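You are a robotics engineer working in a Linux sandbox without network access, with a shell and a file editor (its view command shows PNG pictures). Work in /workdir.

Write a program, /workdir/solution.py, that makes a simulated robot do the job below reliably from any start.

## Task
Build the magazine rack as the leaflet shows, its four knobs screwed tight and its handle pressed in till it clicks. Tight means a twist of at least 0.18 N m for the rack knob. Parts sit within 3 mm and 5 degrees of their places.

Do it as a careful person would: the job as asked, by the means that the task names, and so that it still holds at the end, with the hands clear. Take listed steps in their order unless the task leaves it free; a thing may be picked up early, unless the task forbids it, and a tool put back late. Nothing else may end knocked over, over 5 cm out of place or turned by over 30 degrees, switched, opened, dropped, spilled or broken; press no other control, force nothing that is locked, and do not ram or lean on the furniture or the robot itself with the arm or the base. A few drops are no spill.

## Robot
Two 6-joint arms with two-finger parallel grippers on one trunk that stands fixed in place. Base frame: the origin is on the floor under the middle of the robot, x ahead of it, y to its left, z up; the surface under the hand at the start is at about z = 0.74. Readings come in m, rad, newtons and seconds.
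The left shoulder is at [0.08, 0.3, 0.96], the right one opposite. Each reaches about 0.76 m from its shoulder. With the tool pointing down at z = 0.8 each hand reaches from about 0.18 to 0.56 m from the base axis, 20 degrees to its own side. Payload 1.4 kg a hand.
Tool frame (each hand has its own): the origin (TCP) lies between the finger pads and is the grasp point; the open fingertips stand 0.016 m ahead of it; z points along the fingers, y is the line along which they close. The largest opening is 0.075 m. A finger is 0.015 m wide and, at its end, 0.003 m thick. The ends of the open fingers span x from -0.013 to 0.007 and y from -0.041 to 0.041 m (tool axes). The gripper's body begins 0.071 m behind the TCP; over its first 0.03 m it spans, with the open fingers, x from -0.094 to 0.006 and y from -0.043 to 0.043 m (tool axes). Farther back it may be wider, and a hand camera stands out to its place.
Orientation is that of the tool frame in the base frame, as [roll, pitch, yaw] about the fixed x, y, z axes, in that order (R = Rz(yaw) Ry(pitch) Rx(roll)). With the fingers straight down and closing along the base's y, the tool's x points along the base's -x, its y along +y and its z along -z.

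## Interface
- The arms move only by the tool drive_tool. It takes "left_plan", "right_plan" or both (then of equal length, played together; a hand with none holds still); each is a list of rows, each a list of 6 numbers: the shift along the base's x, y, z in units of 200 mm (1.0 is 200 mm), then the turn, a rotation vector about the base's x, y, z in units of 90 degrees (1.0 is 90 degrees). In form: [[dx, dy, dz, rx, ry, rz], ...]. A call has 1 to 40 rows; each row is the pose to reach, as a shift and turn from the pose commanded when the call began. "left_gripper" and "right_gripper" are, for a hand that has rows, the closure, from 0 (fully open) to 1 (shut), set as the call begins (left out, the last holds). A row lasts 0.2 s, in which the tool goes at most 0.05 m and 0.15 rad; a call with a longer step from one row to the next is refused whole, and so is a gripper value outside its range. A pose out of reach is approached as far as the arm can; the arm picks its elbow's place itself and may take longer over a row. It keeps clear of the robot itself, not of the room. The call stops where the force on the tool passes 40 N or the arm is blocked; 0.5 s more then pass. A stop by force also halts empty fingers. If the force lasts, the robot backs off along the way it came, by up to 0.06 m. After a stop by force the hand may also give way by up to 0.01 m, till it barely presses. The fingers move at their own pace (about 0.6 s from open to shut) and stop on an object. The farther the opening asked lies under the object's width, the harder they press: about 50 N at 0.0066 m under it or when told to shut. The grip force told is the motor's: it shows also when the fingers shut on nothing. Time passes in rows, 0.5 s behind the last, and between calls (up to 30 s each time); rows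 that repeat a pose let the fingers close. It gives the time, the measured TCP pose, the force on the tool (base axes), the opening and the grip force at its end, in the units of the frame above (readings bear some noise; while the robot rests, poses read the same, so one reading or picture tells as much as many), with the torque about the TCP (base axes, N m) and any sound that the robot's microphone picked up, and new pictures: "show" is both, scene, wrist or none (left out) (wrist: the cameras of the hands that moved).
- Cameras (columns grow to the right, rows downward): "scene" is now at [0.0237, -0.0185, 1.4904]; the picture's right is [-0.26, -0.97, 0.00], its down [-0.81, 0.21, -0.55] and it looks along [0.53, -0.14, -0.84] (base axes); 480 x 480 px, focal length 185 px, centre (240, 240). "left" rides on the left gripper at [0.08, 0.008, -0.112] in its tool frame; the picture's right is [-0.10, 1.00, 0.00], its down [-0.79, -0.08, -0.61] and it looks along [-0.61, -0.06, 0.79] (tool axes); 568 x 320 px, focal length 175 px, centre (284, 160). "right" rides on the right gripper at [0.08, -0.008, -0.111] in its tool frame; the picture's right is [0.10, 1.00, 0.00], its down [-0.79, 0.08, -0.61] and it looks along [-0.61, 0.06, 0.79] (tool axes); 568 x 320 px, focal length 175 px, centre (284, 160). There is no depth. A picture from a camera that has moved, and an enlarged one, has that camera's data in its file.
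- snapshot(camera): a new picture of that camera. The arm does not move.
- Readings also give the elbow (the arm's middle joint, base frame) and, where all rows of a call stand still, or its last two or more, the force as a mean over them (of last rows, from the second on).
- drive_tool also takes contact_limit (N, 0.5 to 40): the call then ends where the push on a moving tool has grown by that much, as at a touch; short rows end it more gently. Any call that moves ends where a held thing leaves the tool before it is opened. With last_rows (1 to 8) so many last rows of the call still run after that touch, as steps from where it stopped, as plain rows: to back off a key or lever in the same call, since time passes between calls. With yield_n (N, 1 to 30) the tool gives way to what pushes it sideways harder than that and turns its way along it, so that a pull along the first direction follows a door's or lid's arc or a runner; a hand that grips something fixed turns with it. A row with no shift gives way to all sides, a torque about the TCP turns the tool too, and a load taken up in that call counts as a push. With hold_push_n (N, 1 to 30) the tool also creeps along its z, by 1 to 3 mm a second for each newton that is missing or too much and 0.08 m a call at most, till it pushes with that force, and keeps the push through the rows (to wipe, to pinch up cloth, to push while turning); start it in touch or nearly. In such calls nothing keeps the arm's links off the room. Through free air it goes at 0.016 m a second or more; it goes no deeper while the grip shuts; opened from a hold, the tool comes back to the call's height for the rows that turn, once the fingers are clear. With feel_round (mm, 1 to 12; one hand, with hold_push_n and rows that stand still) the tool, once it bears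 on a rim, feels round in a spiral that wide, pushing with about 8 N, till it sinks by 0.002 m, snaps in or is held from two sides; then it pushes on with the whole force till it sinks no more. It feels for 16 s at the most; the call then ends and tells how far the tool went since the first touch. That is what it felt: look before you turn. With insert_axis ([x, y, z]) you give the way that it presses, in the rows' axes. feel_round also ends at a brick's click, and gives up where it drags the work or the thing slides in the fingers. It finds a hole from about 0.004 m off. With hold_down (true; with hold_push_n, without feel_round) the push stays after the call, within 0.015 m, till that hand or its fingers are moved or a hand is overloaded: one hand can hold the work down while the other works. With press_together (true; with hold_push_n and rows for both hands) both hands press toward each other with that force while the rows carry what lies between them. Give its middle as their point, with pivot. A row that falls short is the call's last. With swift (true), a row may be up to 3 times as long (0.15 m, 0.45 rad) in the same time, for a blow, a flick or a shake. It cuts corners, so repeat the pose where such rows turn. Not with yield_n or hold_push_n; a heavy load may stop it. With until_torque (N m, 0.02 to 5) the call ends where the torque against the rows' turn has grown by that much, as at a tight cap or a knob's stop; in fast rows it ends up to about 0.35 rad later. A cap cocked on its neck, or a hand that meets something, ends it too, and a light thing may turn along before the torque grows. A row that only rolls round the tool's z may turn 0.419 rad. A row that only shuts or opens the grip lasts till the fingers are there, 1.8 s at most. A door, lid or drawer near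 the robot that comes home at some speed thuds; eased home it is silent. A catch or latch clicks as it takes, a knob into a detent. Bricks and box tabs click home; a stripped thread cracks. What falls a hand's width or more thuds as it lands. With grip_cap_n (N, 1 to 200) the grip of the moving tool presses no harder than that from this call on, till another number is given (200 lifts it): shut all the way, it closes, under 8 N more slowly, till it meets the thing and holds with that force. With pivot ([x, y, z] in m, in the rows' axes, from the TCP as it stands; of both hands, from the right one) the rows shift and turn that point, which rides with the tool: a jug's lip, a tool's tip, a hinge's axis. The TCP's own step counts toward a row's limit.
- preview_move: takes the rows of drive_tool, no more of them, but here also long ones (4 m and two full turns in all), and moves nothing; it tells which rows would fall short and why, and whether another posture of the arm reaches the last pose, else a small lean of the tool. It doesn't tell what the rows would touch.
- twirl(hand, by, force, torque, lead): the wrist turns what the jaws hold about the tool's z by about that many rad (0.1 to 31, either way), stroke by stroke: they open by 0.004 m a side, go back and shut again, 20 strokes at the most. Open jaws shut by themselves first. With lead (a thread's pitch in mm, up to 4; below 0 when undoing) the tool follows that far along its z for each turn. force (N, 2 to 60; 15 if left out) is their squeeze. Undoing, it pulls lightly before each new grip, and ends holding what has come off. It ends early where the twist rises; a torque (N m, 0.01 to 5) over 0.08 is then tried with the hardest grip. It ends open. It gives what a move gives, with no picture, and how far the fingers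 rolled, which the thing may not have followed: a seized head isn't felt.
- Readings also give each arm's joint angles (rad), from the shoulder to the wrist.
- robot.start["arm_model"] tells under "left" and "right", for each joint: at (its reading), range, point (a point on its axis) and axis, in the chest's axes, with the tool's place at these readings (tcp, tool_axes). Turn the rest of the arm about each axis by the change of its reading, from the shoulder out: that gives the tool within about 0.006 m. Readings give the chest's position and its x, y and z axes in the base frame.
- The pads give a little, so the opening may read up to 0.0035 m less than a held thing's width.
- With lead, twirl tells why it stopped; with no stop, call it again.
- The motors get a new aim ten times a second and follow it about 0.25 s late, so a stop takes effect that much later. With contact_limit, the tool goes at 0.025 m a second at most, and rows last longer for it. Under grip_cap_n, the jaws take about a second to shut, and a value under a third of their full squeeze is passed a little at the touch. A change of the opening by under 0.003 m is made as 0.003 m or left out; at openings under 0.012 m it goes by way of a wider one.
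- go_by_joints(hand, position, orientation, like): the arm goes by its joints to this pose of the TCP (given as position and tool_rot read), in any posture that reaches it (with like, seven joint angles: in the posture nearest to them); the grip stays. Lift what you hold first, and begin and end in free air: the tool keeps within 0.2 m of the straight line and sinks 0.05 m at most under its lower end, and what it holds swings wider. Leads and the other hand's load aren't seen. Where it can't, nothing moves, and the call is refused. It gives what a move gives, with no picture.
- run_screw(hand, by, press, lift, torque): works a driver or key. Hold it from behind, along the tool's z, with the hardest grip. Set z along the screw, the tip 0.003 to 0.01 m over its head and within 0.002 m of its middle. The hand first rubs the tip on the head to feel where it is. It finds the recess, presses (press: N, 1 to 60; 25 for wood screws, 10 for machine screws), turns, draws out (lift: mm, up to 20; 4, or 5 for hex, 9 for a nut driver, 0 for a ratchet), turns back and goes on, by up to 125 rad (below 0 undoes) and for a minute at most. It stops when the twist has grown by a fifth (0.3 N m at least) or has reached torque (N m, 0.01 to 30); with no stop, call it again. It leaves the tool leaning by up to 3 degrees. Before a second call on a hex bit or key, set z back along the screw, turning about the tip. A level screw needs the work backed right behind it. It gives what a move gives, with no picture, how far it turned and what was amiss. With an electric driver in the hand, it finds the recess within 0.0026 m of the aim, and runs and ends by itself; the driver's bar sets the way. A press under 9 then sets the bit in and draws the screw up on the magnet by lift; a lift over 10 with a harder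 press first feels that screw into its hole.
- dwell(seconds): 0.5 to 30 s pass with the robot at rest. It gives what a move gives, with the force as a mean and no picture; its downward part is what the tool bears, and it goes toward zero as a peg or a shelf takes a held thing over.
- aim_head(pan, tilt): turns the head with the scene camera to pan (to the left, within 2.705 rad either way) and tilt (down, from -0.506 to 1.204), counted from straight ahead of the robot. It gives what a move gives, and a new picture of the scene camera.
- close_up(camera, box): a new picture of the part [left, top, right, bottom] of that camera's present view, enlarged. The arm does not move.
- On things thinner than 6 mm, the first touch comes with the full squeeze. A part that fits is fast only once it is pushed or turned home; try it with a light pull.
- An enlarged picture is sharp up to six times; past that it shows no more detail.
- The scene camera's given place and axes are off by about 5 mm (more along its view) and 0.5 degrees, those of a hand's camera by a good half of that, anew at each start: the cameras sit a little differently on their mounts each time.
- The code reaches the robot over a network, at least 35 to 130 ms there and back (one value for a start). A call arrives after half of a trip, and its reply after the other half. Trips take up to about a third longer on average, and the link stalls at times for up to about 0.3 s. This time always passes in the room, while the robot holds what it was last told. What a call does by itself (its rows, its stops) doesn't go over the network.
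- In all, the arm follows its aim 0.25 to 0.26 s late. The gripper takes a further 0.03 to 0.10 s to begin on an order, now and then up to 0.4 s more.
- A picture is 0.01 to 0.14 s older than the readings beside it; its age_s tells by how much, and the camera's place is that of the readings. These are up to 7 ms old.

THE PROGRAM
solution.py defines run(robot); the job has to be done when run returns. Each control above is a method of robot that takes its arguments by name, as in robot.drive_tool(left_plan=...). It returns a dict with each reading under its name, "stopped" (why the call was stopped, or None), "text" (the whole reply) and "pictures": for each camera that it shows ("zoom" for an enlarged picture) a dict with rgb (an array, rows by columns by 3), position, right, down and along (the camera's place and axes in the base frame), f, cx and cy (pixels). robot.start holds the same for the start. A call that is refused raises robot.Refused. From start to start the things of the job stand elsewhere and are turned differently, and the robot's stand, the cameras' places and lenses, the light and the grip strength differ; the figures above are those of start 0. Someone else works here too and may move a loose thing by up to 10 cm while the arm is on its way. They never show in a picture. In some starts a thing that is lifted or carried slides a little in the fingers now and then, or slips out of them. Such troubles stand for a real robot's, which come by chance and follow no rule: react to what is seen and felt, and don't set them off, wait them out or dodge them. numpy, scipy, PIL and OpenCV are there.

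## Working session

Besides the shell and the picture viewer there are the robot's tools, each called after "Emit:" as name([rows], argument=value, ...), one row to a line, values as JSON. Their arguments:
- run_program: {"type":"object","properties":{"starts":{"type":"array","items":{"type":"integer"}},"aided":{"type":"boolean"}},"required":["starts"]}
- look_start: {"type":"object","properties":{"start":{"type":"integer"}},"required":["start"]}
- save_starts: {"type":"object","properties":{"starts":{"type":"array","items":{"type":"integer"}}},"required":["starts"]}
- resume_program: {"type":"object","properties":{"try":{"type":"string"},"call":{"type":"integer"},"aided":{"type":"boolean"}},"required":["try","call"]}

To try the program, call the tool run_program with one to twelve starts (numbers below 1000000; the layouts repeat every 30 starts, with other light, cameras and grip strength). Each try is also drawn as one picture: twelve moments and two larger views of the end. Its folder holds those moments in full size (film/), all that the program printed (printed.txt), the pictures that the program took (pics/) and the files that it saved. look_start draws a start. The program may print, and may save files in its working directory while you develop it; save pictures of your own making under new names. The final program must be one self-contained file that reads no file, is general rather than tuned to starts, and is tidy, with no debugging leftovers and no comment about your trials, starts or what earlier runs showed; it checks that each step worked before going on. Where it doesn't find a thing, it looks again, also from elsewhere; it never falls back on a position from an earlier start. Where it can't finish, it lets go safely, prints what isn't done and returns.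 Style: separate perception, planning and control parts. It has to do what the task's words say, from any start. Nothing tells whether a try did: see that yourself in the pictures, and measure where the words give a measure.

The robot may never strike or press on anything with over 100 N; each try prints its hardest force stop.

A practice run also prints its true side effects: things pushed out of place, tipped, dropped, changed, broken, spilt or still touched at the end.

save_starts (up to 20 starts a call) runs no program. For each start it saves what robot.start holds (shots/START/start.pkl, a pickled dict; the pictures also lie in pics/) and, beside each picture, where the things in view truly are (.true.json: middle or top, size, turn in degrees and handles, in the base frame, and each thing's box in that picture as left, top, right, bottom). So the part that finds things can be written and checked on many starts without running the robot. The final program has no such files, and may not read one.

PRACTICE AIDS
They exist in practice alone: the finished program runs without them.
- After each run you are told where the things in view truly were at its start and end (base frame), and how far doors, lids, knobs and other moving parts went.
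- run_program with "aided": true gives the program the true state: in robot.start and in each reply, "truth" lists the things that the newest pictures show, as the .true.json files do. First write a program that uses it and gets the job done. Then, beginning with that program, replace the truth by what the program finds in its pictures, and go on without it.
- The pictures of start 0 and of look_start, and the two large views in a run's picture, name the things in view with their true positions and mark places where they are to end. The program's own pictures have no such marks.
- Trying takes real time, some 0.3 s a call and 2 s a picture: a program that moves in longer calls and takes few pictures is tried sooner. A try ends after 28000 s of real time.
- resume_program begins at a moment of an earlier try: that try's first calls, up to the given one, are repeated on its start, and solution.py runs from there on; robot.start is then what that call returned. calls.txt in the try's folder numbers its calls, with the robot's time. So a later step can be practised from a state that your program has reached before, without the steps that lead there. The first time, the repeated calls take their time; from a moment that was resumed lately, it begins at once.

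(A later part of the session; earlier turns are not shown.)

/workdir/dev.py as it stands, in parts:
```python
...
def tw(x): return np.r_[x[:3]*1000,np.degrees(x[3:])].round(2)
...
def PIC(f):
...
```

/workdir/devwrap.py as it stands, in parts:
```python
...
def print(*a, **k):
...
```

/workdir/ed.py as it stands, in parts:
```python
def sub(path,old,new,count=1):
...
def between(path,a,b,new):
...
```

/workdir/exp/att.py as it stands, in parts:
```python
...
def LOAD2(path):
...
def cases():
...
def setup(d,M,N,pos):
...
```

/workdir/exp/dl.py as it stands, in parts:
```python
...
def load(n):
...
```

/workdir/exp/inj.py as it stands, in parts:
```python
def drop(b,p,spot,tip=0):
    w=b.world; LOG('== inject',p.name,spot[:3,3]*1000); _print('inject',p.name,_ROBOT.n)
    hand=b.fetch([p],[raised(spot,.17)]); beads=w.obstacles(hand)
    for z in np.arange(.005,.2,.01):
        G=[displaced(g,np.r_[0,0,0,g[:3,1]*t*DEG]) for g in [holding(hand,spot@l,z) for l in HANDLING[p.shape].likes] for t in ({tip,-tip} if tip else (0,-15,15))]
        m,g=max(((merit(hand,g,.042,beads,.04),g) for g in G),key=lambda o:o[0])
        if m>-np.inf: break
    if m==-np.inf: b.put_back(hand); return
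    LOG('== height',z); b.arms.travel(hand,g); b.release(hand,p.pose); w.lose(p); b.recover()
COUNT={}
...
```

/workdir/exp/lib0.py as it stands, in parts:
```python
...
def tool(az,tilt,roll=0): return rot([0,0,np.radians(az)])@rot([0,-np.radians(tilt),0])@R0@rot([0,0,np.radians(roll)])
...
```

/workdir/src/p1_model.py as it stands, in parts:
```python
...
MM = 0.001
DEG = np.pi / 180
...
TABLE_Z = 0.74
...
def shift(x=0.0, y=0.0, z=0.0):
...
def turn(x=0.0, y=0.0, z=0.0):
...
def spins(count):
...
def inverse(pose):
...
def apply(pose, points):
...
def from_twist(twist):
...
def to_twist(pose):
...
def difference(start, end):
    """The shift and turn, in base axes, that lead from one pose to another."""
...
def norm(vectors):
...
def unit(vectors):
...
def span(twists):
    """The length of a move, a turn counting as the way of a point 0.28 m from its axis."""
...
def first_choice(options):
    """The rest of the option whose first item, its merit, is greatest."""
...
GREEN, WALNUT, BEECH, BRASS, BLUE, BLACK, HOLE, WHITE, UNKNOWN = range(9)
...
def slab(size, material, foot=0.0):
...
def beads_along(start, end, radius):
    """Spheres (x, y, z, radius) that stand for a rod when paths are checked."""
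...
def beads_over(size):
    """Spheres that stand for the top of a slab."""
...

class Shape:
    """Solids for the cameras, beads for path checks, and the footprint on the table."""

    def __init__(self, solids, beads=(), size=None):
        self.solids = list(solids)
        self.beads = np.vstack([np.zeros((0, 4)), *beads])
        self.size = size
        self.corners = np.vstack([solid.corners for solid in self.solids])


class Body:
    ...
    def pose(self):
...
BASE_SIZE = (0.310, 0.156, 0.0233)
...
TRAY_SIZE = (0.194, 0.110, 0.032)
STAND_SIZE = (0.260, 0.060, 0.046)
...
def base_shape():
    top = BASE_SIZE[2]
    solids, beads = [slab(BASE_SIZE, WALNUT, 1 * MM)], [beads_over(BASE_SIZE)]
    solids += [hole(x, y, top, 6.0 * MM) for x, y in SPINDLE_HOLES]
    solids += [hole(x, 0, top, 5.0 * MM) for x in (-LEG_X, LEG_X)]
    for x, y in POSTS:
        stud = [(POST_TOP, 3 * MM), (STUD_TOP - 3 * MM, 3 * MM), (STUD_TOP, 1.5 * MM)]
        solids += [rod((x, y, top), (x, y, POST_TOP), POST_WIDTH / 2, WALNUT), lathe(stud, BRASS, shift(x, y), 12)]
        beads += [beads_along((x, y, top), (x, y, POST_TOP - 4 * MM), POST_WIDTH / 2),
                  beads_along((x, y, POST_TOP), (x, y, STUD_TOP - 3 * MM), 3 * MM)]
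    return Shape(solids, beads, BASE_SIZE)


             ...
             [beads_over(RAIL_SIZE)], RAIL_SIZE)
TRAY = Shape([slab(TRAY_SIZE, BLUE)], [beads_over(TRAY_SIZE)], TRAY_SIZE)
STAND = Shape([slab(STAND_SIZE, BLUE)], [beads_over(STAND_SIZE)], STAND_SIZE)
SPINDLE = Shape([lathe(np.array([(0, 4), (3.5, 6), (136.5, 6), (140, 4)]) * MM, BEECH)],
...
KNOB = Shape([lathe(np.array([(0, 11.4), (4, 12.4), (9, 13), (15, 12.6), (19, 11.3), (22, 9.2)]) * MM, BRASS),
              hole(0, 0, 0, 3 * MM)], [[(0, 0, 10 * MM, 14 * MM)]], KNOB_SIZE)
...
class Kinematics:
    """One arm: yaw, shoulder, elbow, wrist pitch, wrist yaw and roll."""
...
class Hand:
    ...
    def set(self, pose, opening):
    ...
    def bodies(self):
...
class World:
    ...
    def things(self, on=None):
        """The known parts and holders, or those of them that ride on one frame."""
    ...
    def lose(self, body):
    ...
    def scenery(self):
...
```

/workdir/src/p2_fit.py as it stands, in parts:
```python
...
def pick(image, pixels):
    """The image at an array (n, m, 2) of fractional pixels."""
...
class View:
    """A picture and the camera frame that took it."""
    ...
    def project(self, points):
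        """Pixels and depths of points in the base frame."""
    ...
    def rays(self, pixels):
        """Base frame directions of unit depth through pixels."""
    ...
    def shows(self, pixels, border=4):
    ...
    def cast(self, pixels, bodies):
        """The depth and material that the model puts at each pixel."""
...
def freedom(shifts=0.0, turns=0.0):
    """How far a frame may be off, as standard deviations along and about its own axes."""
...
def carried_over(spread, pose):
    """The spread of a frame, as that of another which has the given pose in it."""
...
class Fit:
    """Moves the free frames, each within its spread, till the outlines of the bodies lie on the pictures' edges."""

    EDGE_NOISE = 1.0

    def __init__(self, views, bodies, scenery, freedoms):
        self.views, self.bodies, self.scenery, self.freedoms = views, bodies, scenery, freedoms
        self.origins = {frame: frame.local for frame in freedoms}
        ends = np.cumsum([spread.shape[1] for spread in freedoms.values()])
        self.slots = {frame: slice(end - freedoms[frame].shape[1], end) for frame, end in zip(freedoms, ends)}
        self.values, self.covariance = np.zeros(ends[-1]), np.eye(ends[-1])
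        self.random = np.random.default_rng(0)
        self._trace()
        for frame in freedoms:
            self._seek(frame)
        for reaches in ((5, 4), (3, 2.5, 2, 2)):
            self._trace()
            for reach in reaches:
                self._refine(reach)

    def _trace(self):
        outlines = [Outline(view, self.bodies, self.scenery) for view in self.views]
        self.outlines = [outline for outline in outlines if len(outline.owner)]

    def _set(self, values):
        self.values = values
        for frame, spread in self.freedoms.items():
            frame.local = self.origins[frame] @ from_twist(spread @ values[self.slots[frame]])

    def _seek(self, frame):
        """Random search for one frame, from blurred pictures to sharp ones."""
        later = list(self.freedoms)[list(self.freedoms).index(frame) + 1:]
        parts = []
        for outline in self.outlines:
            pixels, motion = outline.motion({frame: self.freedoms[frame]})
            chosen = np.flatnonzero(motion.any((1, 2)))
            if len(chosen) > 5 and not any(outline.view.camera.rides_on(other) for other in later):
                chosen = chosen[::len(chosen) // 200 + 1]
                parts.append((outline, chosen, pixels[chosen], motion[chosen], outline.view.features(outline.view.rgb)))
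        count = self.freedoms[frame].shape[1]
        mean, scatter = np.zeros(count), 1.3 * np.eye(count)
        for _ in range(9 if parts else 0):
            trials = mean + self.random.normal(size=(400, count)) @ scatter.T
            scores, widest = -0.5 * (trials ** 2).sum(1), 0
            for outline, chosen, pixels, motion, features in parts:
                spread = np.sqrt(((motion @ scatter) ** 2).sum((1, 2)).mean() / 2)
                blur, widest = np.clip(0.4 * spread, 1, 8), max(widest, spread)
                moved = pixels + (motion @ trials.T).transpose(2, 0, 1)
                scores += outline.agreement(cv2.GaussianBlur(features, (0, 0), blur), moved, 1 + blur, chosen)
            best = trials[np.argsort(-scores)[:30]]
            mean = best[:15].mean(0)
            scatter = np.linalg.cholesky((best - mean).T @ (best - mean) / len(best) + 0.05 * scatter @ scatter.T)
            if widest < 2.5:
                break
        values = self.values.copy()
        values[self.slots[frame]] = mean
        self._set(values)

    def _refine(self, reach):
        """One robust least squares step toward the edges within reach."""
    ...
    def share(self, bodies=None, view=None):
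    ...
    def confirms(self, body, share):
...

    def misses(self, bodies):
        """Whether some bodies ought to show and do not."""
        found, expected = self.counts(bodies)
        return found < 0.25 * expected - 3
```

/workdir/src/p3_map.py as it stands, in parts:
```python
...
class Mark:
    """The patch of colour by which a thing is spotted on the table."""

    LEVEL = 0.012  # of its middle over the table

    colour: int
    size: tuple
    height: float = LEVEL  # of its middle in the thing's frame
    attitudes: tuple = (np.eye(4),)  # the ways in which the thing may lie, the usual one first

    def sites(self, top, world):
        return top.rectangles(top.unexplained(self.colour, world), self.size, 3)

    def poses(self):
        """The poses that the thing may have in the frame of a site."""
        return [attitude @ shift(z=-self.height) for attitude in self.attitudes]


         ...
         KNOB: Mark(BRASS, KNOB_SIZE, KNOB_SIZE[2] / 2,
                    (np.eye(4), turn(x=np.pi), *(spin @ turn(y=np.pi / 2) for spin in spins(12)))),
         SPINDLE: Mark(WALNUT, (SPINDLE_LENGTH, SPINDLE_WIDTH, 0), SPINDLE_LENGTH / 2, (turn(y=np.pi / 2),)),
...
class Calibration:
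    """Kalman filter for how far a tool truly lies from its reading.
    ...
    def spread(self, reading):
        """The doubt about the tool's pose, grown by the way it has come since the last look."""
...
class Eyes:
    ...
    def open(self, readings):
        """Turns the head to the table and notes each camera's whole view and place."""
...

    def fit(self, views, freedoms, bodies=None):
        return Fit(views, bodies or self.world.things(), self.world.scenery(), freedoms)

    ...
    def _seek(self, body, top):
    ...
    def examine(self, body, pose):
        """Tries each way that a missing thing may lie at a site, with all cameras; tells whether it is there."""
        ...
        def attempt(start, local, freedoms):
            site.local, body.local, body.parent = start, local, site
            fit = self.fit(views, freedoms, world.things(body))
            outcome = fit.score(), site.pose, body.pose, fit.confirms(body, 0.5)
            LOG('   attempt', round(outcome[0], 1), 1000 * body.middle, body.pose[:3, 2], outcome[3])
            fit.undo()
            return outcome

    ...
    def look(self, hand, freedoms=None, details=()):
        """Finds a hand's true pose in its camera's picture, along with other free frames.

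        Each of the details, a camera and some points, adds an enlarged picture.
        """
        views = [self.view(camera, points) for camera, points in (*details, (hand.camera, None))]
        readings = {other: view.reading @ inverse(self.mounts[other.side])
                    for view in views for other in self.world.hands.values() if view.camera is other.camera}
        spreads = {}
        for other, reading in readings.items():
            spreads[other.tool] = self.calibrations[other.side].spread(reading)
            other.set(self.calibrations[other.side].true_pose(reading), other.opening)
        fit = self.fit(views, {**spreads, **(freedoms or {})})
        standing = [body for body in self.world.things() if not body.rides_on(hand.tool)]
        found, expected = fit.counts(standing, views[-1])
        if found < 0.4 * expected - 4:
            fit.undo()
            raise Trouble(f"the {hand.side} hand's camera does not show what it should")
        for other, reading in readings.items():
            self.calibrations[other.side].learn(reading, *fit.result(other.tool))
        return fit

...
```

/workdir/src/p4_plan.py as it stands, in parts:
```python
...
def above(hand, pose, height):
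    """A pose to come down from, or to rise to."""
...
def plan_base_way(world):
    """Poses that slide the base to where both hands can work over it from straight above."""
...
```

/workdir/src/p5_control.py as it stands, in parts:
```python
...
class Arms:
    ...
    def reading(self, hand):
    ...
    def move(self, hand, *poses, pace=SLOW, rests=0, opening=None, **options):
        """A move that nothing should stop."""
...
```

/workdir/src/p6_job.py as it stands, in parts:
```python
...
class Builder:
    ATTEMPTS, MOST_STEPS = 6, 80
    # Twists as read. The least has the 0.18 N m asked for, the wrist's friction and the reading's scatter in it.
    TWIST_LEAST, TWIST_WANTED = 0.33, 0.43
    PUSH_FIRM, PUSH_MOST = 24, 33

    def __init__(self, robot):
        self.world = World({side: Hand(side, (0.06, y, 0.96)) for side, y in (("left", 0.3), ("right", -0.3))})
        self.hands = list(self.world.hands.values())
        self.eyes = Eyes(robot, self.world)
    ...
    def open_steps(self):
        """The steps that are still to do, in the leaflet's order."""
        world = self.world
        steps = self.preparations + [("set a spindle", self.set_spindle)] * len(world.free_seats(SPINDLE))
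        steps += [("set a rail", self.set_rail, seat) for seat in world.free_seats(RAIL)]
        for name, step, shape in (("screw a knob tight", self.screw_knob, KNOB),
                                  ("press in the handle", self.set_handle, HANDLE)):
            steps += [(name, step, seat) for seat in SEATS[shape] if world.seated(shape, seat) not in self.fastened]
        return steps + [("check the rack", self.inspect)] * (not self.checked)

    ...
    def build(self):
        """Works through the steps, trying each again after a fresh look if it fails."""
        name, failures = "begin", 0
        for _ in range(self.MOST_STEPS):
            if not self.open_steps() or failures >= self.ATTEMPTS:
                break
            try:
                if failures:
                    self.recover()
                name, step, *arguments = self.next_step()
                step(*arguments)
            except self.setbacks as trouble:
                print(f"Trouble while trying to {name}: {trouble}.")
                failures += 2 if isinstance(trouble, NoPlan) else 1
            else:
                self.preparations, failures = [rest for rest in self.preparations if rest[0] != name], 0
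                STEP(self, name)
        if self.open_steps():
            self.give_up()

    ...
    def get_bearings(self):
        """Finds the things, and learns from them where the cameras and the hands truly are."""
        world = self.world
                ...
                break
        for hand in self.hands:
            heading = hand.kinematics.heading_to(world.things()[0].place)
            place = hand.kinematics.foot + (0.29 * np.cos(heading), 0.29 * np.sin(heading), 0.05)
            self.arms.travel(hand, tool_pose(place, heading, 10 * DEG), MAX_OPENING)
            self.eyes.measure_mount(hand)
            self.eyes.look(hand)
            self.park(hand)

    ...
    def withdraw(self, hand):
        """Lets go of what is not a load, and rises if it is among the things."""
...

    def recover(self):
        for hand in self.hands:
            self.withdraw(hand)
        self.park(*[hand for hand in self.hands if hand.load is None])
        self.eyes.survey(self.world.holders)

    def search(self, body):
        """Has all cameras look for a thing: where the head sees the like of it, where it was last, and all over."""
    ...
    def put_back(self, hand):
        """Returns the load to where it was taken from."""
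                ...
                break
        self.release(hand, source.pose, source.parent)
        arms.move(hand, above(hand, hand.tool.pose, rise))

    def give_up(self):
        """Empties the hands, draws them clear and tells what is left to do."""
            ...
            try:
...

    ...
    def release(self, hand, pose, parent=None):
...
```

View /workdir/pics/m.png

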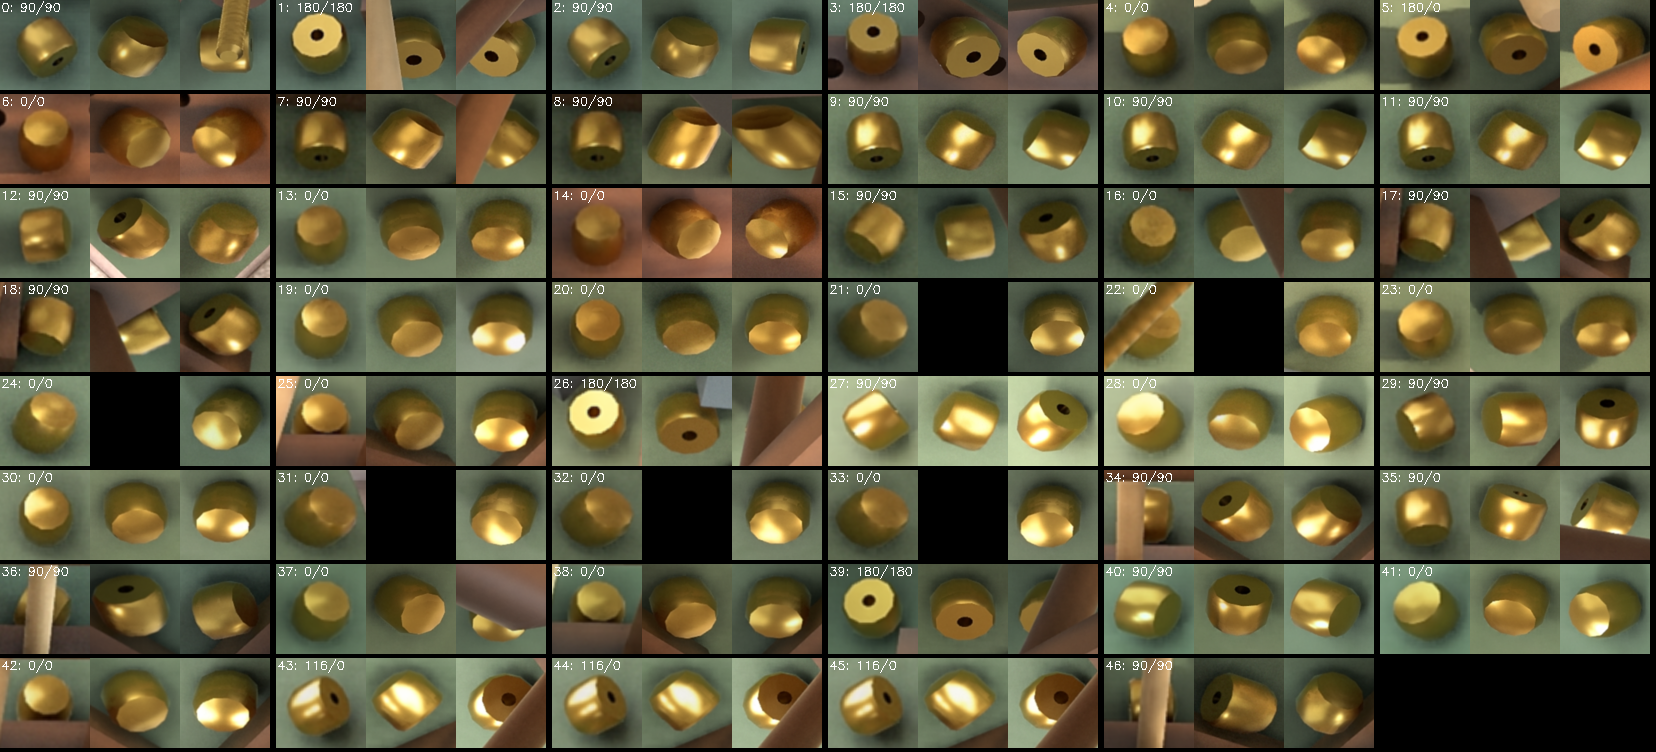

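```bash
cd /workdir; mkdir -p bak/09; cp src/*.py bak/09/; cat ed.py; cat > /tmp/e.py <<'E'
from ed import *
sub('src/p2_fit.py','''    def misses(self, bodies):''','''    def shading(self, body):
        """How well, up to 1, the brightness of a body goes with how far its faces are turned up to the light."""
        planes, ups, lights = body.shape.solids[0].planes, [], []
        for view in self.views:
            corners = view.project(apply(body.pose, body.shape.corners))[0]
            pixels = np.dstack(np.meshgrid(*np.linspace(corners.min(0), corners.max(0), 20).T)).reshape(-1, 2)
            depths = np.minimum(view.cast(pixels, self.scenery)[0], 9)
            points = apply(inverse(body.pose), view.camera.place + view.rays(pixels) * depths[:, None])
            heights = points @ planes[:, :3].T + planes[:, 3]
            seen = (abs(heights.max(1)) < 0.01 * MM) & view.shows(pixels)
            if seen.any():
                up = planes[heights[seen].argmax(1), :3] @ body.pose[2, :3]
                light = np.log(pick(view.rgb, pixels[None, seen])[0, :, 0] + 6)
                ups, lights = np.r_[ups, up - up.mean()], np.r_[lights, light - light.mean()]
        return unit(np.array(ups)) @ unit(np.array(lights))

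    def misses(self, bodies):''')
sub('src/p3_map.py','''(np.eye(4), turn(x=np.pi), *(spin @ turn(y=np.pi / 2) for spin in spins(12)))),''','''(np.eye(4), turn(x=np.pi), *(spin @ turn(y=y * DEG) for spin in spins(12) for y in (90, 116)))),''')
E
./py /tmp/e.py
cat > exp/att3.py <<'E'
NOMAIN=1
exec(open('exp/att.py').read())
res=[]
_F=Fit
class Fit(_F):
    def score(s):
        k=s.bodies[0]; hole=sum((np.exp(-o.errors[o.inner==HOLE]**2/2)-.4).sum() for o in s.outlines)
        v=_F.score(s); cur.append((v,hole,s.shading(k),*k.pose[:3,2],*k.middle,s.confirms(k,.5))); return v+W*cur[-1][2]
W=20
a,c=map(int,sys.argv[1:3])
for i,(d,M,N,pos,tilt) in enumerate(list(cases())[2:]):
    if i%c!=a: continue
    b,views,k=setup(d,M,N,pos); e=b.eyes; cur=[]
    it=iter(views); e.view=lambda *a:next(it)
    m=k.middle; ray=m-e.scene.place; p=m+ray*(TABLE_Z+Mark.LEVEL-m[2])/ray[2]+np.r_[np.random.default_rng(i).normal(size=2)*.003,0]
    b.world.lose(k); e.examine(k,shift(*p))
    res.append((i,tilt,m,np.array(cur)))
pickle.dump(res,open(f'/tmp/att{a}.pkl','wb'))
E
time (./py exp/att3.py 0 2 & ./py exp/att3.py 1 2; wait)
cat > exp/att4.py <<'E'
import pickle,numpy as np
R=sorted(pickle.load(open('/tmp/att0.pkl','rb'))+pickle.load(open('/tmp/att1.pkl','rb')),key=lambda r:r[0])
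cl=lambda t: 0 if t<45 else 1 if t<135 else 2
for W in (0,20,40,80):
    o=[]
    for i,t,m,c in R:
        c=c[3:]; s=c[:,0]+W*c[:,2]; k=np.array([cl(np.degrees(np.arccos(np.clip(z,-1,1)))) for z in c[:,5]])
        o.append((s[k==cl(t)].max()-s[k!=cl(t)].max(),i))
    print(W,' '.join(f'{i}:{m:.0f}' for m,i in sorted(o)[:10]))
W=40
for i,t,m,c in R:
    c=c[3:]; b=c[(c[:,0]+W*c[:,2]).argmax()]
    if cl(t)==1 or not b[-1]: print(i,t,b[:6].round(1),((b[6:9]-m)*1000).round(),b[-1], 'flip',round(b[0]+W*b[2]-(c[:,0]+W*c[:,2])[c[:,3:6]@b[3:6]<-.5].max()))
E
./py exp/att4.py
```

```text
def sub(path,old,new,count=1):
    path='/workdir/src/'+path if '/' not in path else path
    s=open(path).read()
    assert s.count(old)>=1 and (count==0 or s.count(old)==count),(path,s.count(old),old[:70])
    open(path,'w').write(s.replace(old,new))
def between(path,a,b,new):
    path='/workdir/src/'+path if '/' not in path else path
    s=open(path).read(); assert s.count(a)==1,(s.count(a),a); i=s.index(a); j=s.index(b,i+len(a)) if b else len(s)
    open(path,'w').write(s[:i]+new+s[j:])
real	1m0.324s
user	1m56.918s
sys	0m0.607s
Traceback (most recent call last):
  File "/workdir/exp/att4.py", line 8, in <module>
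    o.append((s[k==cl(t)].max()-s[k!=cl(t)].max(),i))
              ~~~~~~~~~~~~~~~^^
ValueError: zero-size array to reduction operation maximum which has no identity
```

```bash
cd /workdir; ./py -c "
import pickle,numpy as np
R=pickle.load(open('/tmp/att0.pkl','rb'));print(R[0][3].shape,R[0][3][:6].round(2))"
```

```text
(29, 10) [[ 3.400e+00  0.000e+00  7.800e-01 -0.000e+00  0.000e+00  1.000e+00
   3.900e-01 -1.000e-02  7.500e-01  1.000e+00]
 [ 3.830e+00  0.000e+00  7.800e-01 -0.000e+00 -0.000e+00  1.000e+00
   3.900e-01 -1.000e-02  7.500e-01  1.000e+00]
 [ 3.700e+00  0.000e+00  7.800e-01 -0.000e+00 -0.000e+00  1.000e+00
   3.900e-01 -1.000e-02  7.500e-01  1.000e+00]
 [ 7.800e+00  0.000e+00  7.900e-01 -0.000e+00 -0.000e+00  1.000e+00
   3.900e-01 -1.000e-02  7.500e-01  1.000e+00]
 [-8.550e+00 -1.880e+01  7.600e-01  0.000e+00  0.000e+00 -1.000e+00
   3.900e-01 -1.000e-02  7.500e-01  0.000e+00]
 [ 2.132e+01  9.400e-01  7.900e-01  8.700e-01  4.900e-01  0.000e+00
   3.900e-01 -1.000e-02  7.500e-01  1.000e+00]]
```

```bash
cd /workdir; ./py -c "
import pickle,numpy as np
np.set_printoptions(suppress=True,linewidth=200)
R=sorted(pickle.load(open('/tmp/att0.pkl','rb'))+pickle.load(open('/tmp/att1.pkl','rb')),key=lambda r:r[0])
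for i,t,m,c in R: print(i,t,c.shape,c[3,[0,2]].round(2),c[4,[0,2]].round(2),c[5:,[0,2]].max(0).round(2),np.isnan(c).sum(),c[4,5].round(1))"
```

```text
0 90.0 (29, 10) [7.8  0.79] [-8.55  0.76] [21.32  0.79] 0 -1.0
1 180.0 (29, 10) [21.37  0.54] [51.53  0.88] [7.08 0.55] 0 -1.0
2 90.0 (29, 10) [10.61  0.76] [-9.01  0.74] [23.23  0.85] 0 -1.0
3 180.0 (29, 10) [25.19  0.52] [47.31  0.9 ] [7.8  0.52] 0 -1.0
4 0.0 (29, 10) [20.82  0.84] [-5.86  0.86] [5.13 0.82] 0 -1.0
5 180.0 (29, 10) [26.22  0.56] [51.04  0.77] [8.63 0.57] 0 -1.0
6 0.0 (29, 10) [11.51  0.84] [-16.66   0.85] [3.63 0.85] 0 -1.0
7 90.0 (29, 10) [9.59 0.62] [-9.78  0.63] [21.89  0.82] 0 -1.0
8 90.0 (29, 10) [373.04   0.76] [373.04   0.76] [373.04   0.76] 0 1.0
9 90.0 (29, 10) [5.58 0.59] [-11.7    0.63] [22.22  0.74] 0 -1.0
10 90.0 (29, 10) [5.92 0.63] [-12.36   0.61] [22.5   0.74] 0 -1.0
11 90.0 (29, 10) [211.8    0.82] [211.8    0.82] [211.8    0.82] 0 1.0
12 90.0 (29, 10) [7.73 0.74] [-11.01   0.7 ] [34.36  0.79] 0 -1.0
13 0.0 (29, 10) [23.45  0.88] [0.37 0.89] [5.5  0.85] 0 -1.0
14 0.0 (29, 10) [7.9  0.82] [-14.39   0.81] [-1.92  0.8 ] 0 -1.0
15 90.0 (29, 10) [11.72  0.71] [-10.85   0.71] [27.96  0.87] 0 -1.0
16 0.0 (29, 10) [23.55  0.91] [2.43 0.92] [5.2  0.86] 0 -1.0
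17 90.0 (29, 10) [7.97 0.72] [-11.84   0.65] [24.64  0.78] 0 -1.0
18 90.0 (29, 10) [9.72 0.7 ] [-13.04   0.67] [26.47  0.77] 0 -1.0
19 0.0 (29, 10) [22.83  0.87] [0.16 0.89] [4.96 0.83] 0 -1.0
20 0.0 (29, 10) [19.94  0.89] [-1.06  0.91] [4.95 0.86] 0 -1.0
21 0.0 (29, 10) [12.96  0.86] [-1.8   0.89] [9.63 0.85] 0 -1.0
22 0.0 (29, 10) [10.8   0.83] [0.69 0.84] [7.86 0.83] 0 -1.0
23 0.0 (29, 10) [21.56  0.78] [0.93 0.78] [5.1  0.77] 0 -1.0
24 0.0 (29, 10) [16.13  0.9 ] [4.14 0.9 ] [7.87 0.88] 0 -1.0
25 0.0 (29, 10) [16.99  0.81] [-4.64  0.83] [3.57 0.79] 0 -1.0
26 180.0 (29, 10) [7.69 0.49] [19.72  0.77] [4.69 0.51] 0 -1.0
27 90.0 (29, 10) [9.35 0.68] [-13.21   0.67] [26.29  0.81] 0 -1.0
28 0.0 (29, 10) [13.31  0.85] [-11.53   0.88] [4.01 0.84] 0 -1.0
29 90.0 (29, 10) [11.95  0.66] [-7.39  0.64] [29.44  0.79] 0 -1.0
30 0.0 (29, 10) [23.25  0.83] [-0.79  0.85] [4.92 0.82] 0 -1.0
31 0.0 (29, 10) [17.08  0.86] [-0.14  0.85] [7.91 0.86] 0 -1.0
32 0.0 (29, 10) [13.19  0.88] [-1.91  0.87] [6.59 0.88] 0 -1.0
33 0.0 (29, 10) [10.69  0.87] [-2.32  0.89] [6.88 0.84] 0 -1.0
34 90.0 (29, 10) [10.22  0.74] [-9.27  0.71] [17.86  0.8 ] 0 -1.0
35 90.0 (29, 10) [9.8 0.6] [-11.81   0.7 ] [10.01  0.78] 0 -1.0
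36 90.0 (29, 10) [1.86 0.7 ] [-8.94  0.67] [22.22  0.83] 0 -1.0
37 0.0 (29, 10) [16.41  0.91] [10.91  0.92] [9.54 0.87] 0 -1.0
38 0.0 (29, 10) [18.58  0.83] [-7.05  0.84] [1.8  0.79] 0 -1.0
39 180.0 (29, 10) [21.17  0.63] [30.33  0.86] [13.84  0.66] 0 -1.0
40 90.0 (29, 10) [13.37  0.72] [-9.88  0.74] [32.21  0.85] 0 -1.0
41 0.0 (29, 10) [21.37  0.88] [-2.75  0.9 ] [11.41  0.84] 0 -1.0
42 0.0 (29, 10) [16.98  0.77] [-1.57  0.79] [6.35 0.73] 0 -1.0
43 116.0 (29, 10) [7.46 0.38] [-16.71   0.36] [17.77  0.7 ] 0 -1.0
44 116.0 (29, 10) [6.39 0.44] [-15.31   0.35] [19.8  0.7] 0 -1.0
45 116.0 (29, 10) [4.97 0.4 ] [-16.41   0.37] [21.55  0.68] 0 -1.0
46 90.0 (29, 10) [5.63 0.67] [-11.72   0.67] [18.92  0.82] 0 -1.0
```

```bash
cd /workdir; cat > exp/fl.py <<'E'
NOMAIN=1
exec(open('exp/att.py').read())
a,c=map(int,sys.argv[1:3])
_rng=np.random.default_rng; SEED=[0]
np.random.default_rng=lambda s=None:_rng(SEED[0])
for i,d in enumerate(sorted(glob.glob('runs/030_*')+glob.glob('runs/029_*'))):
    if i%c!=a: continue
    L=open(d+'/log.txt').read()
    N=int(re.search(r'checkpoint find the parts call (\d+)',L)[1])
    calls=[int(l.split()[0]) for l in open(d+'/calls.txt') if re.search('close_up|snapshot|aim_head',l)]
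    files=sorted((f for f in glob.glob(d+'/pics/*.png') if '/000_' not in f),key=lambda f:int(f.split('/')[-1].split('_')[0]))
    P=dict(zip(calls,files)); o=''
    for side,M in (('left',N-6),('right',N-1)):
        b=LOAD2(f'{d}/state_{N}.pkl'); w,e=b.world,b.eyes; h=w.hands[side]
        v=View(PIC(P[M]),h.camera,e.frames[side].balance); rd=v.reading@inverse(e.mounts[side]); o+=' |'
        for s in range(8):
            SEED[0]=s; cal=Calibration(h.kinematics); sp=cal.spread(rd); h.set(rd,.075)
            f=e.fit([v],{h.tool:sp}); o+=f' {f.share()*100:.0f}'
    print(d[5:],o,flush=True)
E
(./py exp/fl.py 0 2 & ./py exp/fl.py 1 2; wait)
```

```text
029_start121  | 88 89 88 89 88 89 88 88 | 85 85 86 85 85 86 85 85
029_start105  | 86 85 86 85 85 86 85 85 | 86 86 85 86 86 85 86 86
029_start129  | 92 92 92 92 92 92 92 93 | 95 95 95 95 96 96 96 95
029_start128  | 93 92 93 93 93 92 93 93 | 94 95 95 94 95 94 95 95
029_start133  | 91 90 90 90 90 90 90 91 | 91 91 91 90 91 90 91 90
029_start131  | 89 89 89 90 90 89 89 89 | 93 94 93 93 93 93 94 94
029_start138  | 96 96 96 96 96 96 96 96 | 89 89 89 89 89 88 89 88
029_start136  | 89 89 89 90 89 90 90 89 | 80 80 79 80 80 79 80 80
029_start47  | 95 95 94 94 94 94 94 94 | 91 91 91 91 91 91 91 91
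029_start139  | 94 95 94 94 95 94 95 95 | 92 91 92 92 92 92 92 92
029_start94  | 88 89 89 90 89 89 89 89 | 73 73 73 73 73 73 73 72
029_start63  | 77 77 77 76 77 77 77 78 | 80 80 81 81 81 81 80 80
030_start120  | 90 90 90 90 90 90 90 90 | 88 87 87 88 88 88 88 88
030_start122  | 91 91 91 91 91 91 91 91 | 80 79 80 80 80 80 79 80
030_start125  | 86 86 86 86 86 85 86 86 | 88 88 87 87 88 88 88 88
030_start127  | 96 96 97 96 97 97 97 96 | 88 88 88 88 88 88 88 88
030_start130  | 88 88 88 89 89 88 88 88 | 79 79 79 79 79 79 79 79
030_start134  | 49 87 49 49 50 49 49 49 | 87 87 87 86 87 87 87 87
```

```bash
cd /workdir; cat > exp/fl2.py <<'E'
NOMAIN=1
exec(open('exp/att.py').read())
a,c=map(int,sys.argv[1:3])
rng=np.random.default_rng(a)
def plain(e,v,h,sp): return e.fit([v],{h.tool:sp})
def turnfirst(e,v,h,sp):
    Fit([v],e.world.things(),e.world.scenery(),{h.tool:carried_over(freedom(0,3*DEG),inverse(shift(*Kinematics.WRIST)))})
    return e.fit([v],{h.tool:.7*sp})
def basefirst(e,v,h,sp):
    e.fit([v],{h.tool:sp},[e.world.base]+e.world.rails+e.world.knobs)
    return e.fit([v],{h.tool:.7*sp})
def twice(e,v,h,sp):
    e.fit([v],{h.tool:sp}); return e.fit([v],{h.tool:sp})
def multi(e,v,h,sp):
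    o=h.tool.local; r=np.random.default_rng(0); best=None
    for k in range(8):
        h.tool.local=o@from_twist(sp@r.normal(size=6)*(k>0))
        f=e.fit([v],{h.tool:sp})
        if best is None or f.score()>best[0]: best=(f.score(),f,h.tool.local)
        if f.share()>.7: break
    h.tool.local=best[2]; return best[1]
S=(plain,turnfirst,basefirst,twice,multi); tot=np.zeros(len(S)); fs=[]
for i,d in enumerate(sorted(glob.glob('runs/030_*')+glob.glob('runs/029_*'))):
    if i%c!=a: continue
    L=open(d+'/log.txt').read()
    N=int(re.search(r'checkpoint find the parts call (\d+)',L)[1])
    calls=[int(l.split()[0]) for l in open(d+'/calls.txt') if re.search('close_up|snapshot|aim_head',l)]
    files=sorted((f for f in glob.glob(d+'/pics/*.png') if '/000_' not in f),key=lambda f:int(f.split('/')[-1].split('_')[0]))
    P=dict(zip(calls,files)); o=''
    for side,M in (('left',N-6),('right',N-1)):
        b=LOAD2(f'{d}/state_{N}.pkl'); w,e=b.world,b.eyes; h=w.hands[side]
        v=View(PIC(P[M]),h.camera,e.frames[side].balance); rd=v.reading@inverse(e.mounts[side]); o+=' |'
        sp=Calibration(h.kinematics).spread(rd); h.set(rd,.075); multi(e,v,h,sp); true=h.tool.pose
        o+=f' {norm(np.linalg.solve(sp,to_twist(inverse(rd)@true))):.1f} {tw(to_twist(inverse(rd)@true))[3:].round()}'
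        starts=[true@from_twist(sp@unit(rng.normal(size=6))*4.5) for _ in range(4)]; bad=np.zeros(len(S),int)
        for j,m in enumerate(S):
            for st in starts:
                h.set(st,.075); f=m(e,v,h,sp); wrong=span(difference(h.tool.pose,true))>.006; bad[j]+=wrong
                if wrong: fs.append(round(f.share(),2))
        o+=str(bad); tot+=bad
    print(d[5:],o,flush=True)
print(tot,sorted(fs)[-12:])
E
(./py exp/fl2.py 0 2 & ./py exp/fl2.py 1 2; wait)
```

```text
029_start105  | 2.3 [-2.  4.  3.][1 0 0 1 0] | 1.9 [ 3.  2. -3.][0 0 0 0 0]
029_start121  | 1.3 [ 1.  1. -1.][0 0 0 0 0] | 1.6 [1. 1. 3.][1 0 0 0 0]
029_start128  | 1.4 [-2.  2. -0.][2 0 1 1 0] | 2.4 [2. 5. 2.][0 0 1 0 0]
029_start129  | 1.3 [-1.  3.  1.][0 0 1 0 0] | 2.1 [-0.  4. -2.][0 0 1 0 0]
029_start131  | 2.0 [-3. -1. -2.][0 0 0 0 0] | 2.1 [-1. -2. -4.][0 0 0 0 0]
029_start133  | 1.2 [-1. -0.  0.][0 0 0 0 0] | 1.8 [-2.  3. -3.][1 0 1 0 0]
029_start136  | 1.3 [-0. -1.  0.][0 0 0 0 0] | 1.0 [1. 1. 1.][0 0 0 0 0]
029_start138  | 1.8 [-0. -4.  1.][0 0 0 0 0] | 1.0 [-0.  2. -1.][0 0 0 0 0]
029_start139  | 1.7 [-2.  1. -3.][0 0 0 0 0] | 1.3 [-0.  0. -4.][0 0 0 0 0]
029_start47  | 0.9 [-1. -1. -1.][0 0 0 0 0] | 1.1 [ 1. -2. -0.][0 0 0 0 0]
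029_start63  | 0.8 [-1.  1.  1.][1 1 2 0 0] | 0.9 [ 2. -1.  0.][0 0 0 0 0]
029_start94  | 0.9 [-1. -0. -0.][0 1 0 0 0] | 1.1 [-0. -0.  2.][0 1 0 0 0]
030_start120  | 1.2 [2. 1. 1.][0 0 0 0 0] | 1.2 [-1. -1. -0.][0 0 1 0 0]
030_start122  | 1.0 [-1. -1. -1.][1 0 0 0 0] | 1.9 [ 3. -2. -2.][1 0 1 1 0]
030_start125  | 2.6 [-2.  5. -2.][0 0 0 0 0] | 1.0 [-1.  1.  0.][0 0 1 0 0]
030_start127  | 2.2 [-0.  1. -5.][0 1 0 0 0] | 1.1 [0. 1. 0.][0 0 0 0 0]
030_start130  | 1.0 [ 1. -1.  0.][0 0 0 0 0] | 3.0 [ 6.  1. -2.][0 1 0 0 0]
[4. 2. 6. 2. 0.] [0.12, 0.14, 0.16, 0.18, 0.22, 0.35, 0.35, 0.39, 0.44, 0.45, 0.59, 0.61]
030_start134  | 3.9 [ 0. -5.  7.][1 1 1 0 0] | 1.4 [ 1. -0.  1.][1 1 1 1 0]
[6. 5. 6. 2. 0.] [0.2, 0.21, 0.25, 0.26, 0.27, 0.27, 0.28, 0.34, 0.36, 0.38, 0.4, 0.49]
```

```bash
cd /workdir; cat > /tmp/e.py <<'E'
from ed import *
between('p2_fit.py','''    """Moves the free frames, each within its spread''','''    def _trace(self):''','''    """Moves the free frames, each within its spread, till the outlines of the bodies lie on the pictures' edges.

    Where they lie poorly it begins anew from other places, up to some number of tries, and keeps the best.
    """

    EDGE_NOISE, GOOD_SHARE = 1.0, 0.66

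    def __init__(self, views, bodies, scenery, freedoms, tries=1):
        self.views, self.bodies, self.scenery, self.freedoms = views, bodies, scenery, freedoms
        self.origins = {frame: frame.local for frame in freedoms}
        ends = np.cumsum([spread.shape[1] for spread in freedoms.values()])
        self.slots = {frame: slice(end - freedoms[frame].shape[1], end) for frame, end in zip(freedoms, ends)}
        self.random, outcomes = np.random.default_rng(0), []
        for _ in range(tries):
            self._descend(self.random.normal(size=ends[-1]) if outcomes else np.zeros(ends[-1]))
            outcomes.append((self.score(), self.values, self.covariance, self.outlines))
            if self.share() > self.GOOD_SHARE:
                break
        values, self.covariance, self.outlines = first_choice(outcomes)
        self._set(values)

    def _descend(self, values):
        self._set(values)
        self._trace()
        for frame in self.freedoms:
            self._seek(frame)
        for reaches in ((5, 4), (3, 2.5, 2, 2)):
            self._trace()
            for reach in reaches:
                self._refine(reach)

''')
sub('p2_fit.py','values[self.slots[frame]] = mean','values[self.slots[frame]] += mean')
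sub('p3_map.py','''    def fit(self, views, freedoms, bodies=None):
        return Fit(views, bodies or self.world.things(), self.world.scenery(), freedoms)''','''    def fit(self, views, freedoms, bodies=None, tries=1):
        return Fit(views, bodies or self.world.things(), self.world.scenery(), freedoms, tries)''')
sub('p3_map.py','fit = self.fit(views, {**spreads, **(freedoms or {})})','fit = self.fit(views, {**spreads, **(freedoms or {})}, tries=3 if details else 8)')
sub('p3_map.py','''    attitudes: tuple = (np.eye(4),)  # the ways in which the thing may lie, the usual one first
''','''    attitudes: tuple = (np.eye(4),)  # the ways in which the thing may lie, the usual one first
    shine: float = 0  # how much its shading counts, beside its outline, in telling them apart
''')
sub('p3_map.py','for spin in spins(12) for y in (90, 116)))),','for spin in spins(12) for y in (90, 116))),\n                    shine=30),')
sub('p3_map.py','outcome = fit.score(), site.pose','outcome = fit.score() + mark.shine * fit.shading(body), site.pose')
sub('p1_model.py','''class Shape:
''','''def beads_round(size):
    """Spheres that stand for the sharp edges round the top of a slab."""
    radius = 5 * MM
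    x, y, z = np.array(size) * (0.5, 0.5, 1) - 0.7 * radius
    corners = [(x, y, z), (-x, y, z), (-x, -y, z), (x, -y, z)]
    return np.vstack([beads_along(corners[k - 1], corners[k], radius)[1:] for k in range(4)])


class Shape:
''')
sub('p1_model.py','[beads_over(BASE_SIZE)]','[beads_over(BASE_SIZE), beads_round(BASE_SIZE)]')
sub('p1_model.py','[beads_over(TRAY_SIZE)]','[beads_over(TRAY_SIZE), beads_round(TRAY_SIZE)]')
sub('p1_model.py','[beads_over(STAND_SIZE)]','[beads_over(STAND_SIZE), beads_round(STAND_SIZE)]')
sub('p6_job.py','ATTEMPTS, MOST_STEPS = 6, 80','ATTEMPTS, MOST_STEPS = 6, 70')
sub('p6_job.py','''                    self.recover()
''','''                    self.recover(afresh=failures % 2 == 0)
''')
sub('p6_job.py','''    def recover(self):
        for hand in self.hands:
            self.withdraw(hand)
''','''    def recover(self, afresh):
        """Draws the hands back and looks the table over; to begin afresh, it also puts down what they hold."""
        for hand in self.hands:
            self.withdraw(hand)
        for hand, load in [(hand, hand.load) for hand in self.hands if afresh and hand.load is not None]:
            self.put_back(hand)
            if load.parent is None:
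                self.world.lose(load)
''')
sub('p6_job.py','''        world = self.world
        for _ in range(3):
            way = plan_base_way(world)
''','''        world = self.world
        self.empty_hands()
        for _ in range(3):
            way = plan_base_way(world)
''')
sub('p6_job.py','''        for hand in self.hands:
            if hand.load in parts:
                return hand
            if hand.load is not None:
                self.put_back(hand)
''','''        for hand in self.hands:
            if hand.load in parts:
                return hand
        self.empty_hands()
''')
sub('p6_job.py','''    def give_up(self):''','''    def empty_hands(self):
        """Puts back whatever is held; returns those parts."""
        return [self.put_back(hand) for hand in self.hands if hand.load is not None]

    def give_up(self):''')
sub('p6_job.py','''        self.release(hand, source.pose, source.parent)
        arms.move(hand, above(hand, hand.tool.pose, rise))
''','''        part = self.release(hand, source.pose, source.parent)
        arms.move(hand, above(hand, hand.tool.pose, rise))
        return part
''')
sub('p6_job.py','''        for hand, load in [(hand, hand.load) for hand in self.hands if afresh and hand.load is not None]:
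            self.put_back(hand)
            if load.parent is None:
                self.world.lose(load)
''','''        for part in self.empty_hands() if afresh else []:
            if part.parent is None:
                self.world.lose(part)
''')
E
./py /tmp/e.py; cat exp/dry.py; cat ds.sh
```

```text
"""Kinematic dry run of the whole job with perfect sensing: finds planning dead ends."""
import sys; sys.path.insert(0,"exp"); from syn import *
import dev, types
dev.LOG=dev.CHECK=dev.STEP=lambda *a:None; dev.TW=lambda x:0
class R: Refused=dev.Refused
class DArms(Arms):
    def __init__(s,b): s.b,s.world,s.clicked,s.shutd,s.tight=b,b.world,True,{},.05
    def drive(s,paths,pace,rests=0,openings=None,**o):
        s.clicked=True
        for h,p in paths.items():
            if h.margin(p[-1])<-.02: s.b.note(f'<reach {h.margin(p[-1]):.2f}>')
            h.set(p[-1],(openings or {}).get(h,h.opening))
    def travel(s,h,goal,opening=None):
        r=plan_route(s.world,h,goal); b=s.b
        if h.load is not None and h.load.shape in (KNOB,RAIL) and b.drops and b.r.random()<.12:
            b.drops-=1; h.set(r[b.r.integers(len(r))],0); p=h.load; h.load=None; s.world.lose(p); b.scatter(p,.06,True)
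            raise Trouble('slip')
        s.move(h,*r)
        if opening: s.open(h,opening)
    def open(s,h,o): h.set(h.tool.pose,o); s.shutd[h]=False
    def shut(s,h,force=200):
        p=min([p for p in s.world.things() if p.shape in HANDLING],key=lambda p:norm(p.beads()[:,:3]-h.tool.place).min()); s.shutd[h]=True
        h.set(h.tool.pose,POST_WIDTH if force==30 else HANDLING[p.shape].width-MM)
        if force!=30 and not grips(h,p): h.set(h.tool.pose,.019)
    def squeezes(s,h): return s.shutd.get(h)
    def push_felt(s,h): return 30
class DEyes:
    scene=None
    def __init__(s,b): s.b=b
    def look(s,*a,**k): pass
    sight=verify=look
    def locate(s,b): return True
    def survey(s,u):
        for p in s.b.true:
            if p not in s.b.world.missing: s.b.world.lose(p)
    def spot(s,p,c): return [shift(*apply(s.b.true[p],UP*.01))]
    def examine(s,p,site): p.put(s.b.true.pop(p)); s.b.world.missing.remove(p); return True
    def watch(s,h,p):
        b=s.b
        if p.parent is None and p.shape in (KNOB,RAIL) and b.moves and b.r.random()<.15 and not toppled(p) and h.tool.place[2]>.785:
            b.moves-=1; b.scatter(p,.1,False); raise Trouble('moved')
class Dry(Builder):
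    def __init__(s,seed):
        s.r=np.random.default_rng(seed); s.world=make(seed%20) if seed%3 else synth(seed); s.hands=list(s.world.hands.values())
        s.eyes,s.arms=DEyes(s),DArms(s); s.preparations=[("place the base",s.bring_base)]; s.setbacks=(Trouble,); s.fastened=[]; s.checked=False
        s.true={}; s.moves=3; s.drops=1; s.out=''
    def note(s,t): s.out+=' '+t
    def scatter(s,p,d,fall):
        W=s.world; others=[o for o in W.things() if o.parent is None and o is not p]
        while True:
            a=s.r.random()*6.28; q=Body('q',p.shape,on_table(*(p.place[:2]+d*s.r.random()**.5*np.r_[np.cos(a),np.sin(a)]),yaw_of(p.pose)+s.r.normal()*(d*2)))
            if W.inset(edge(q)).min()>.01 and all(gap(q,o)>.008 for o in others) and gap_between(q.beads(),W.leaflet.beads())>.008 and q.place[0]<W.leaflet.place[0]: break
            d*=1.003
        pose=q.pose
        if fall and s.r.random()<.4:
            m=MARKS[p.shape]; pose=q.pose@m.poses()[s.r.integers(1,len(m.attitudes))]; pose=raised(pose,TABLE_Z-apply(pose,p.shape.corners)[:,2].min())
        s.true[p]=pose; s.note(f'{p.name}{(pose[:2,3]*1000).round().astype(int)}@{lean_of(pose)/DEG:.0f}')
    def lay_anew(s,p):
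        super().lay_anew(p); P=p.pose; A=P[:3,:3].T
        ups=np.vstack([A,-A]) if p.shape is RAIL else np.array([A[2],-A[2],unit(UP-A[2]*A[2,2])])
        u=ups[ups[:,2].argmax()]; m=p.middle; P=shift(*m)@turn(*unit(np.cross(u,UP))*np.arccos(min(u[2],1)))@shift(*-m)@P
        s.true[p]=raised(P,TABLE_Z-apply(P,p.shape.corners)[:,2].min()); s.note(f'^{lean_of(P)/DEG:.0f}')
    def set_spindle(s):
        if FULL: return super().set_spindle()
        W=s.world; W.waiting(SPINDLE)[0].put(W.base.pose@W.free_seats(SPINDLE)[0],W.base)
    def run_down(s,h,k,st): s.arms.move(h,k.pose@st[0])
    def tighten(s,h,k,st): s.arms.move(h,k.pose@st[s.r.integers(len(st))]); k.local[2,3]=RAIL_TOP
    def give_up(s):
        s.note('!!GAVE UP'); 
        ids={id(v):k for k,v in vars(dev).items() if isinstance(v,Shape)}
        class P(pickle.Pickler):
            def persistent_id(x,o): return ids.get(id(o))
        P(open(f'/tmp/dry_{seed}.pkl','wb')).dump(s.world)
if __name__=='__main__':
  for seed in (range(int(sys.argv[1]),int(sys.argv[2])) if sys.argv[1]!='=' else map(int,sys.argv[2:])):
    FULL=seed%6==0
    t=time.time(); b=Dry(seed); dev.print=lambda m:b.note('['+m.replace('Trouble while trying to ','').replace('screw a knob tight','kn').replace('place the base','base')[:-1]+']') if not m.endswith('moved.') else None
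    try: b.build()
    except Exception as e: b.note("!!CRASH "+repr(e))
    print(seed,f'{time.time()-t:.0f}s',b.out,flush=True)
cat "$@" | wc -l; cat "$@" | sed -E 's/\[[a-z ]*: slip\]/S/g' | grep -E '\[[a-z]|!!|<|\^' | cut -c1-330
```

```bash
cd /workdir; sed -i 's/afresh=failures % 2 == 0/afresh=failures > 1/' src/p6_job.py; sed -i 's/b.recover()/b.recover(False)/' exp/inj.py
sed -i 's/f=e.fit(\[v\],{h.tool:sp})/f=e.fit([v],{h.tool:sp},tries=8)/; s/runs\/030_\*/runs\/030_*134/; s/runs\/029_\*/runs\/029_*94/' exp/fl.py; ./py exp/fl.py 0 1
sed -i 's/return v+W\*cur\[-1\]\[2\]/return v/; s/b.world.lose(k); /(k in b.world.missing or b.world.lose(k)); /' exp/att3.py; (./py exp/att3.py 0 2 & ./py exp/att3.py 1 2; wait); sed -i 's/(0,20,40,80)/(0,30,50)/; s/^W=40/W=30/' exp/att4.py; ./py exp/att4.py | head -3
```

```text
029_start94  | 88 89 89 90 89 89 89 89 | 73 73 73 73 73 73 73 72
030_start134  | 87 87 87 88 88 87 88 88 | 87 87 87 86 87 87 87 87Traceback (most recent call last):
  File "/workdir/exp/att4.py", line 8, in <module>
    o.append((s[k==cl(t)].max()-s[k!=cl(t)].max(),i))
              ~~~~~~~~~~~~~~~^^
    return umr_maximum(a, axis, None, out, keepdims, initial, where)
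ValueError: zero-size array to reduction operation maximum which has no identity
```

```bash
cd /workdir; cat > /tmp/t.py <<'E'
NOMAIN=1
exec(open('exp/att.py').read())
C=list(cases())[2:]
for i in (8,11):
    b,views,k=setup(*C[i][:4]); print(C[i][:3],[m.name for m in b.world.missing],k.parent,k in b.world.kit, [x.name for x in b.world.kit if x.shape is KNOB])
E
./py /tmp/t.py; sed -i 's/^cl=lambda/R=[r for r in R if r[0] not in (8,11)]\ncl=lambda/' exp/att4.py; ./py exp/att4.py | cut -c1-110
```

```text
('runs/023_start68', 165, 168) [] None False ['knob', 'knob']
('runs/023_start71', 257, 261) [] None False ['knob', 'knob']
0 35:0 22:3 21:3 33:4 37:6 34:8 39:8 6:8 24:9 32:9
30 22:4 21:5 35:5 37:5 33:5 6:8 34:9 32:10 31:10 24:11
50 22:5 37:5 21:6 33:6 35:9 6:9 34:10 32:11 31:11 14:11
0 90.0 [21.3  0.9  0.8  0.9  0.5  0. ] [-0. -0.  0.] 1.0 flip 15
2 90.0 [23.2 -0.6  0.9  0.8  0.6  0. ] [-0. -0.  1.] 1.0 flip 14
7 90.0 [21.7  4.6  0.8  1.  -0.1 -0. ] [ 1. -0. -1.] 1.0 flip 14
9 90.0 [22.2  6.2  0.7  1.   0.1 -0. ] [-0. -0.  0.] 1.0 flip 21
10 90.0 [22.5  5.1  0.7  1.   0.1 -0. ] [ 0.  0. -0.] 1.0 flip 19
12 90.0 [34.4  9.7  0.8  0.1 -1.  -0. ] [ 0.  0. -1.] 1.0 flip 24
15 90.0 [28.  10.6  0.9 -0.8  0.6 -0. ] [ 0.  0. -0.] 1.0 flip 20
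17 90.0 [24.6 10.3  0.8 -0.9  0.3  0. ] [-0. -0. -0.] 1.0 flip 18
18 90.0 [26.5 10.4  0.8 -0.9  0.3  0. ] [ 0. -0. -0.] 1.0 flip 19
27 90.0 [26.3  8.7  0.8 -0.7  0.7 -0. ] [-0. -0.  1.] 1.0 flip 26
29 90.0 [29.2 10.4  0.8 -0.4  0.9  0. ] [ 0.  0. -1.] 1.0 flip 22
34 90.0 [17.9  1.2  0.8 -0.1 -1.   0. ] [ 0.  0. -1.] 1.0 flip 12
35 90.0 [10.  -3.6  0.8  1.   0.1 -0. ] [ 1.  0. -2.] 1.0 flip 4
36 90.0 [22.2 10.6  0.8 -0.5 -0.9 -0. ] [ 0.  0. -0.] 1.0 flip 24
40 90.0 [32.2  9.6  0.8 -0.3 -1.   0. ] [ 0.  0. -0.] 1.0 flip 26
43 116.0 [17.8 -1.3  0.7 -0.2  0.9 -0.4] [-1.  3. -2.] 1.0 flip 24
44 116.0 [19.8  0.4  0.7 -0.2  0.9 -0.4] [-1.  2. -1.] 1.0 flip 26
45 116.0 [21.5  2.1  0.7 -0.2  0.9 -0.4] [-1.  2. -2.] 1.0 flip 28
46 90.0 [18.9  8.7  0.8  0.  -1.  -0. ] [-0.  0.  0.] 1.0 flip 20
```

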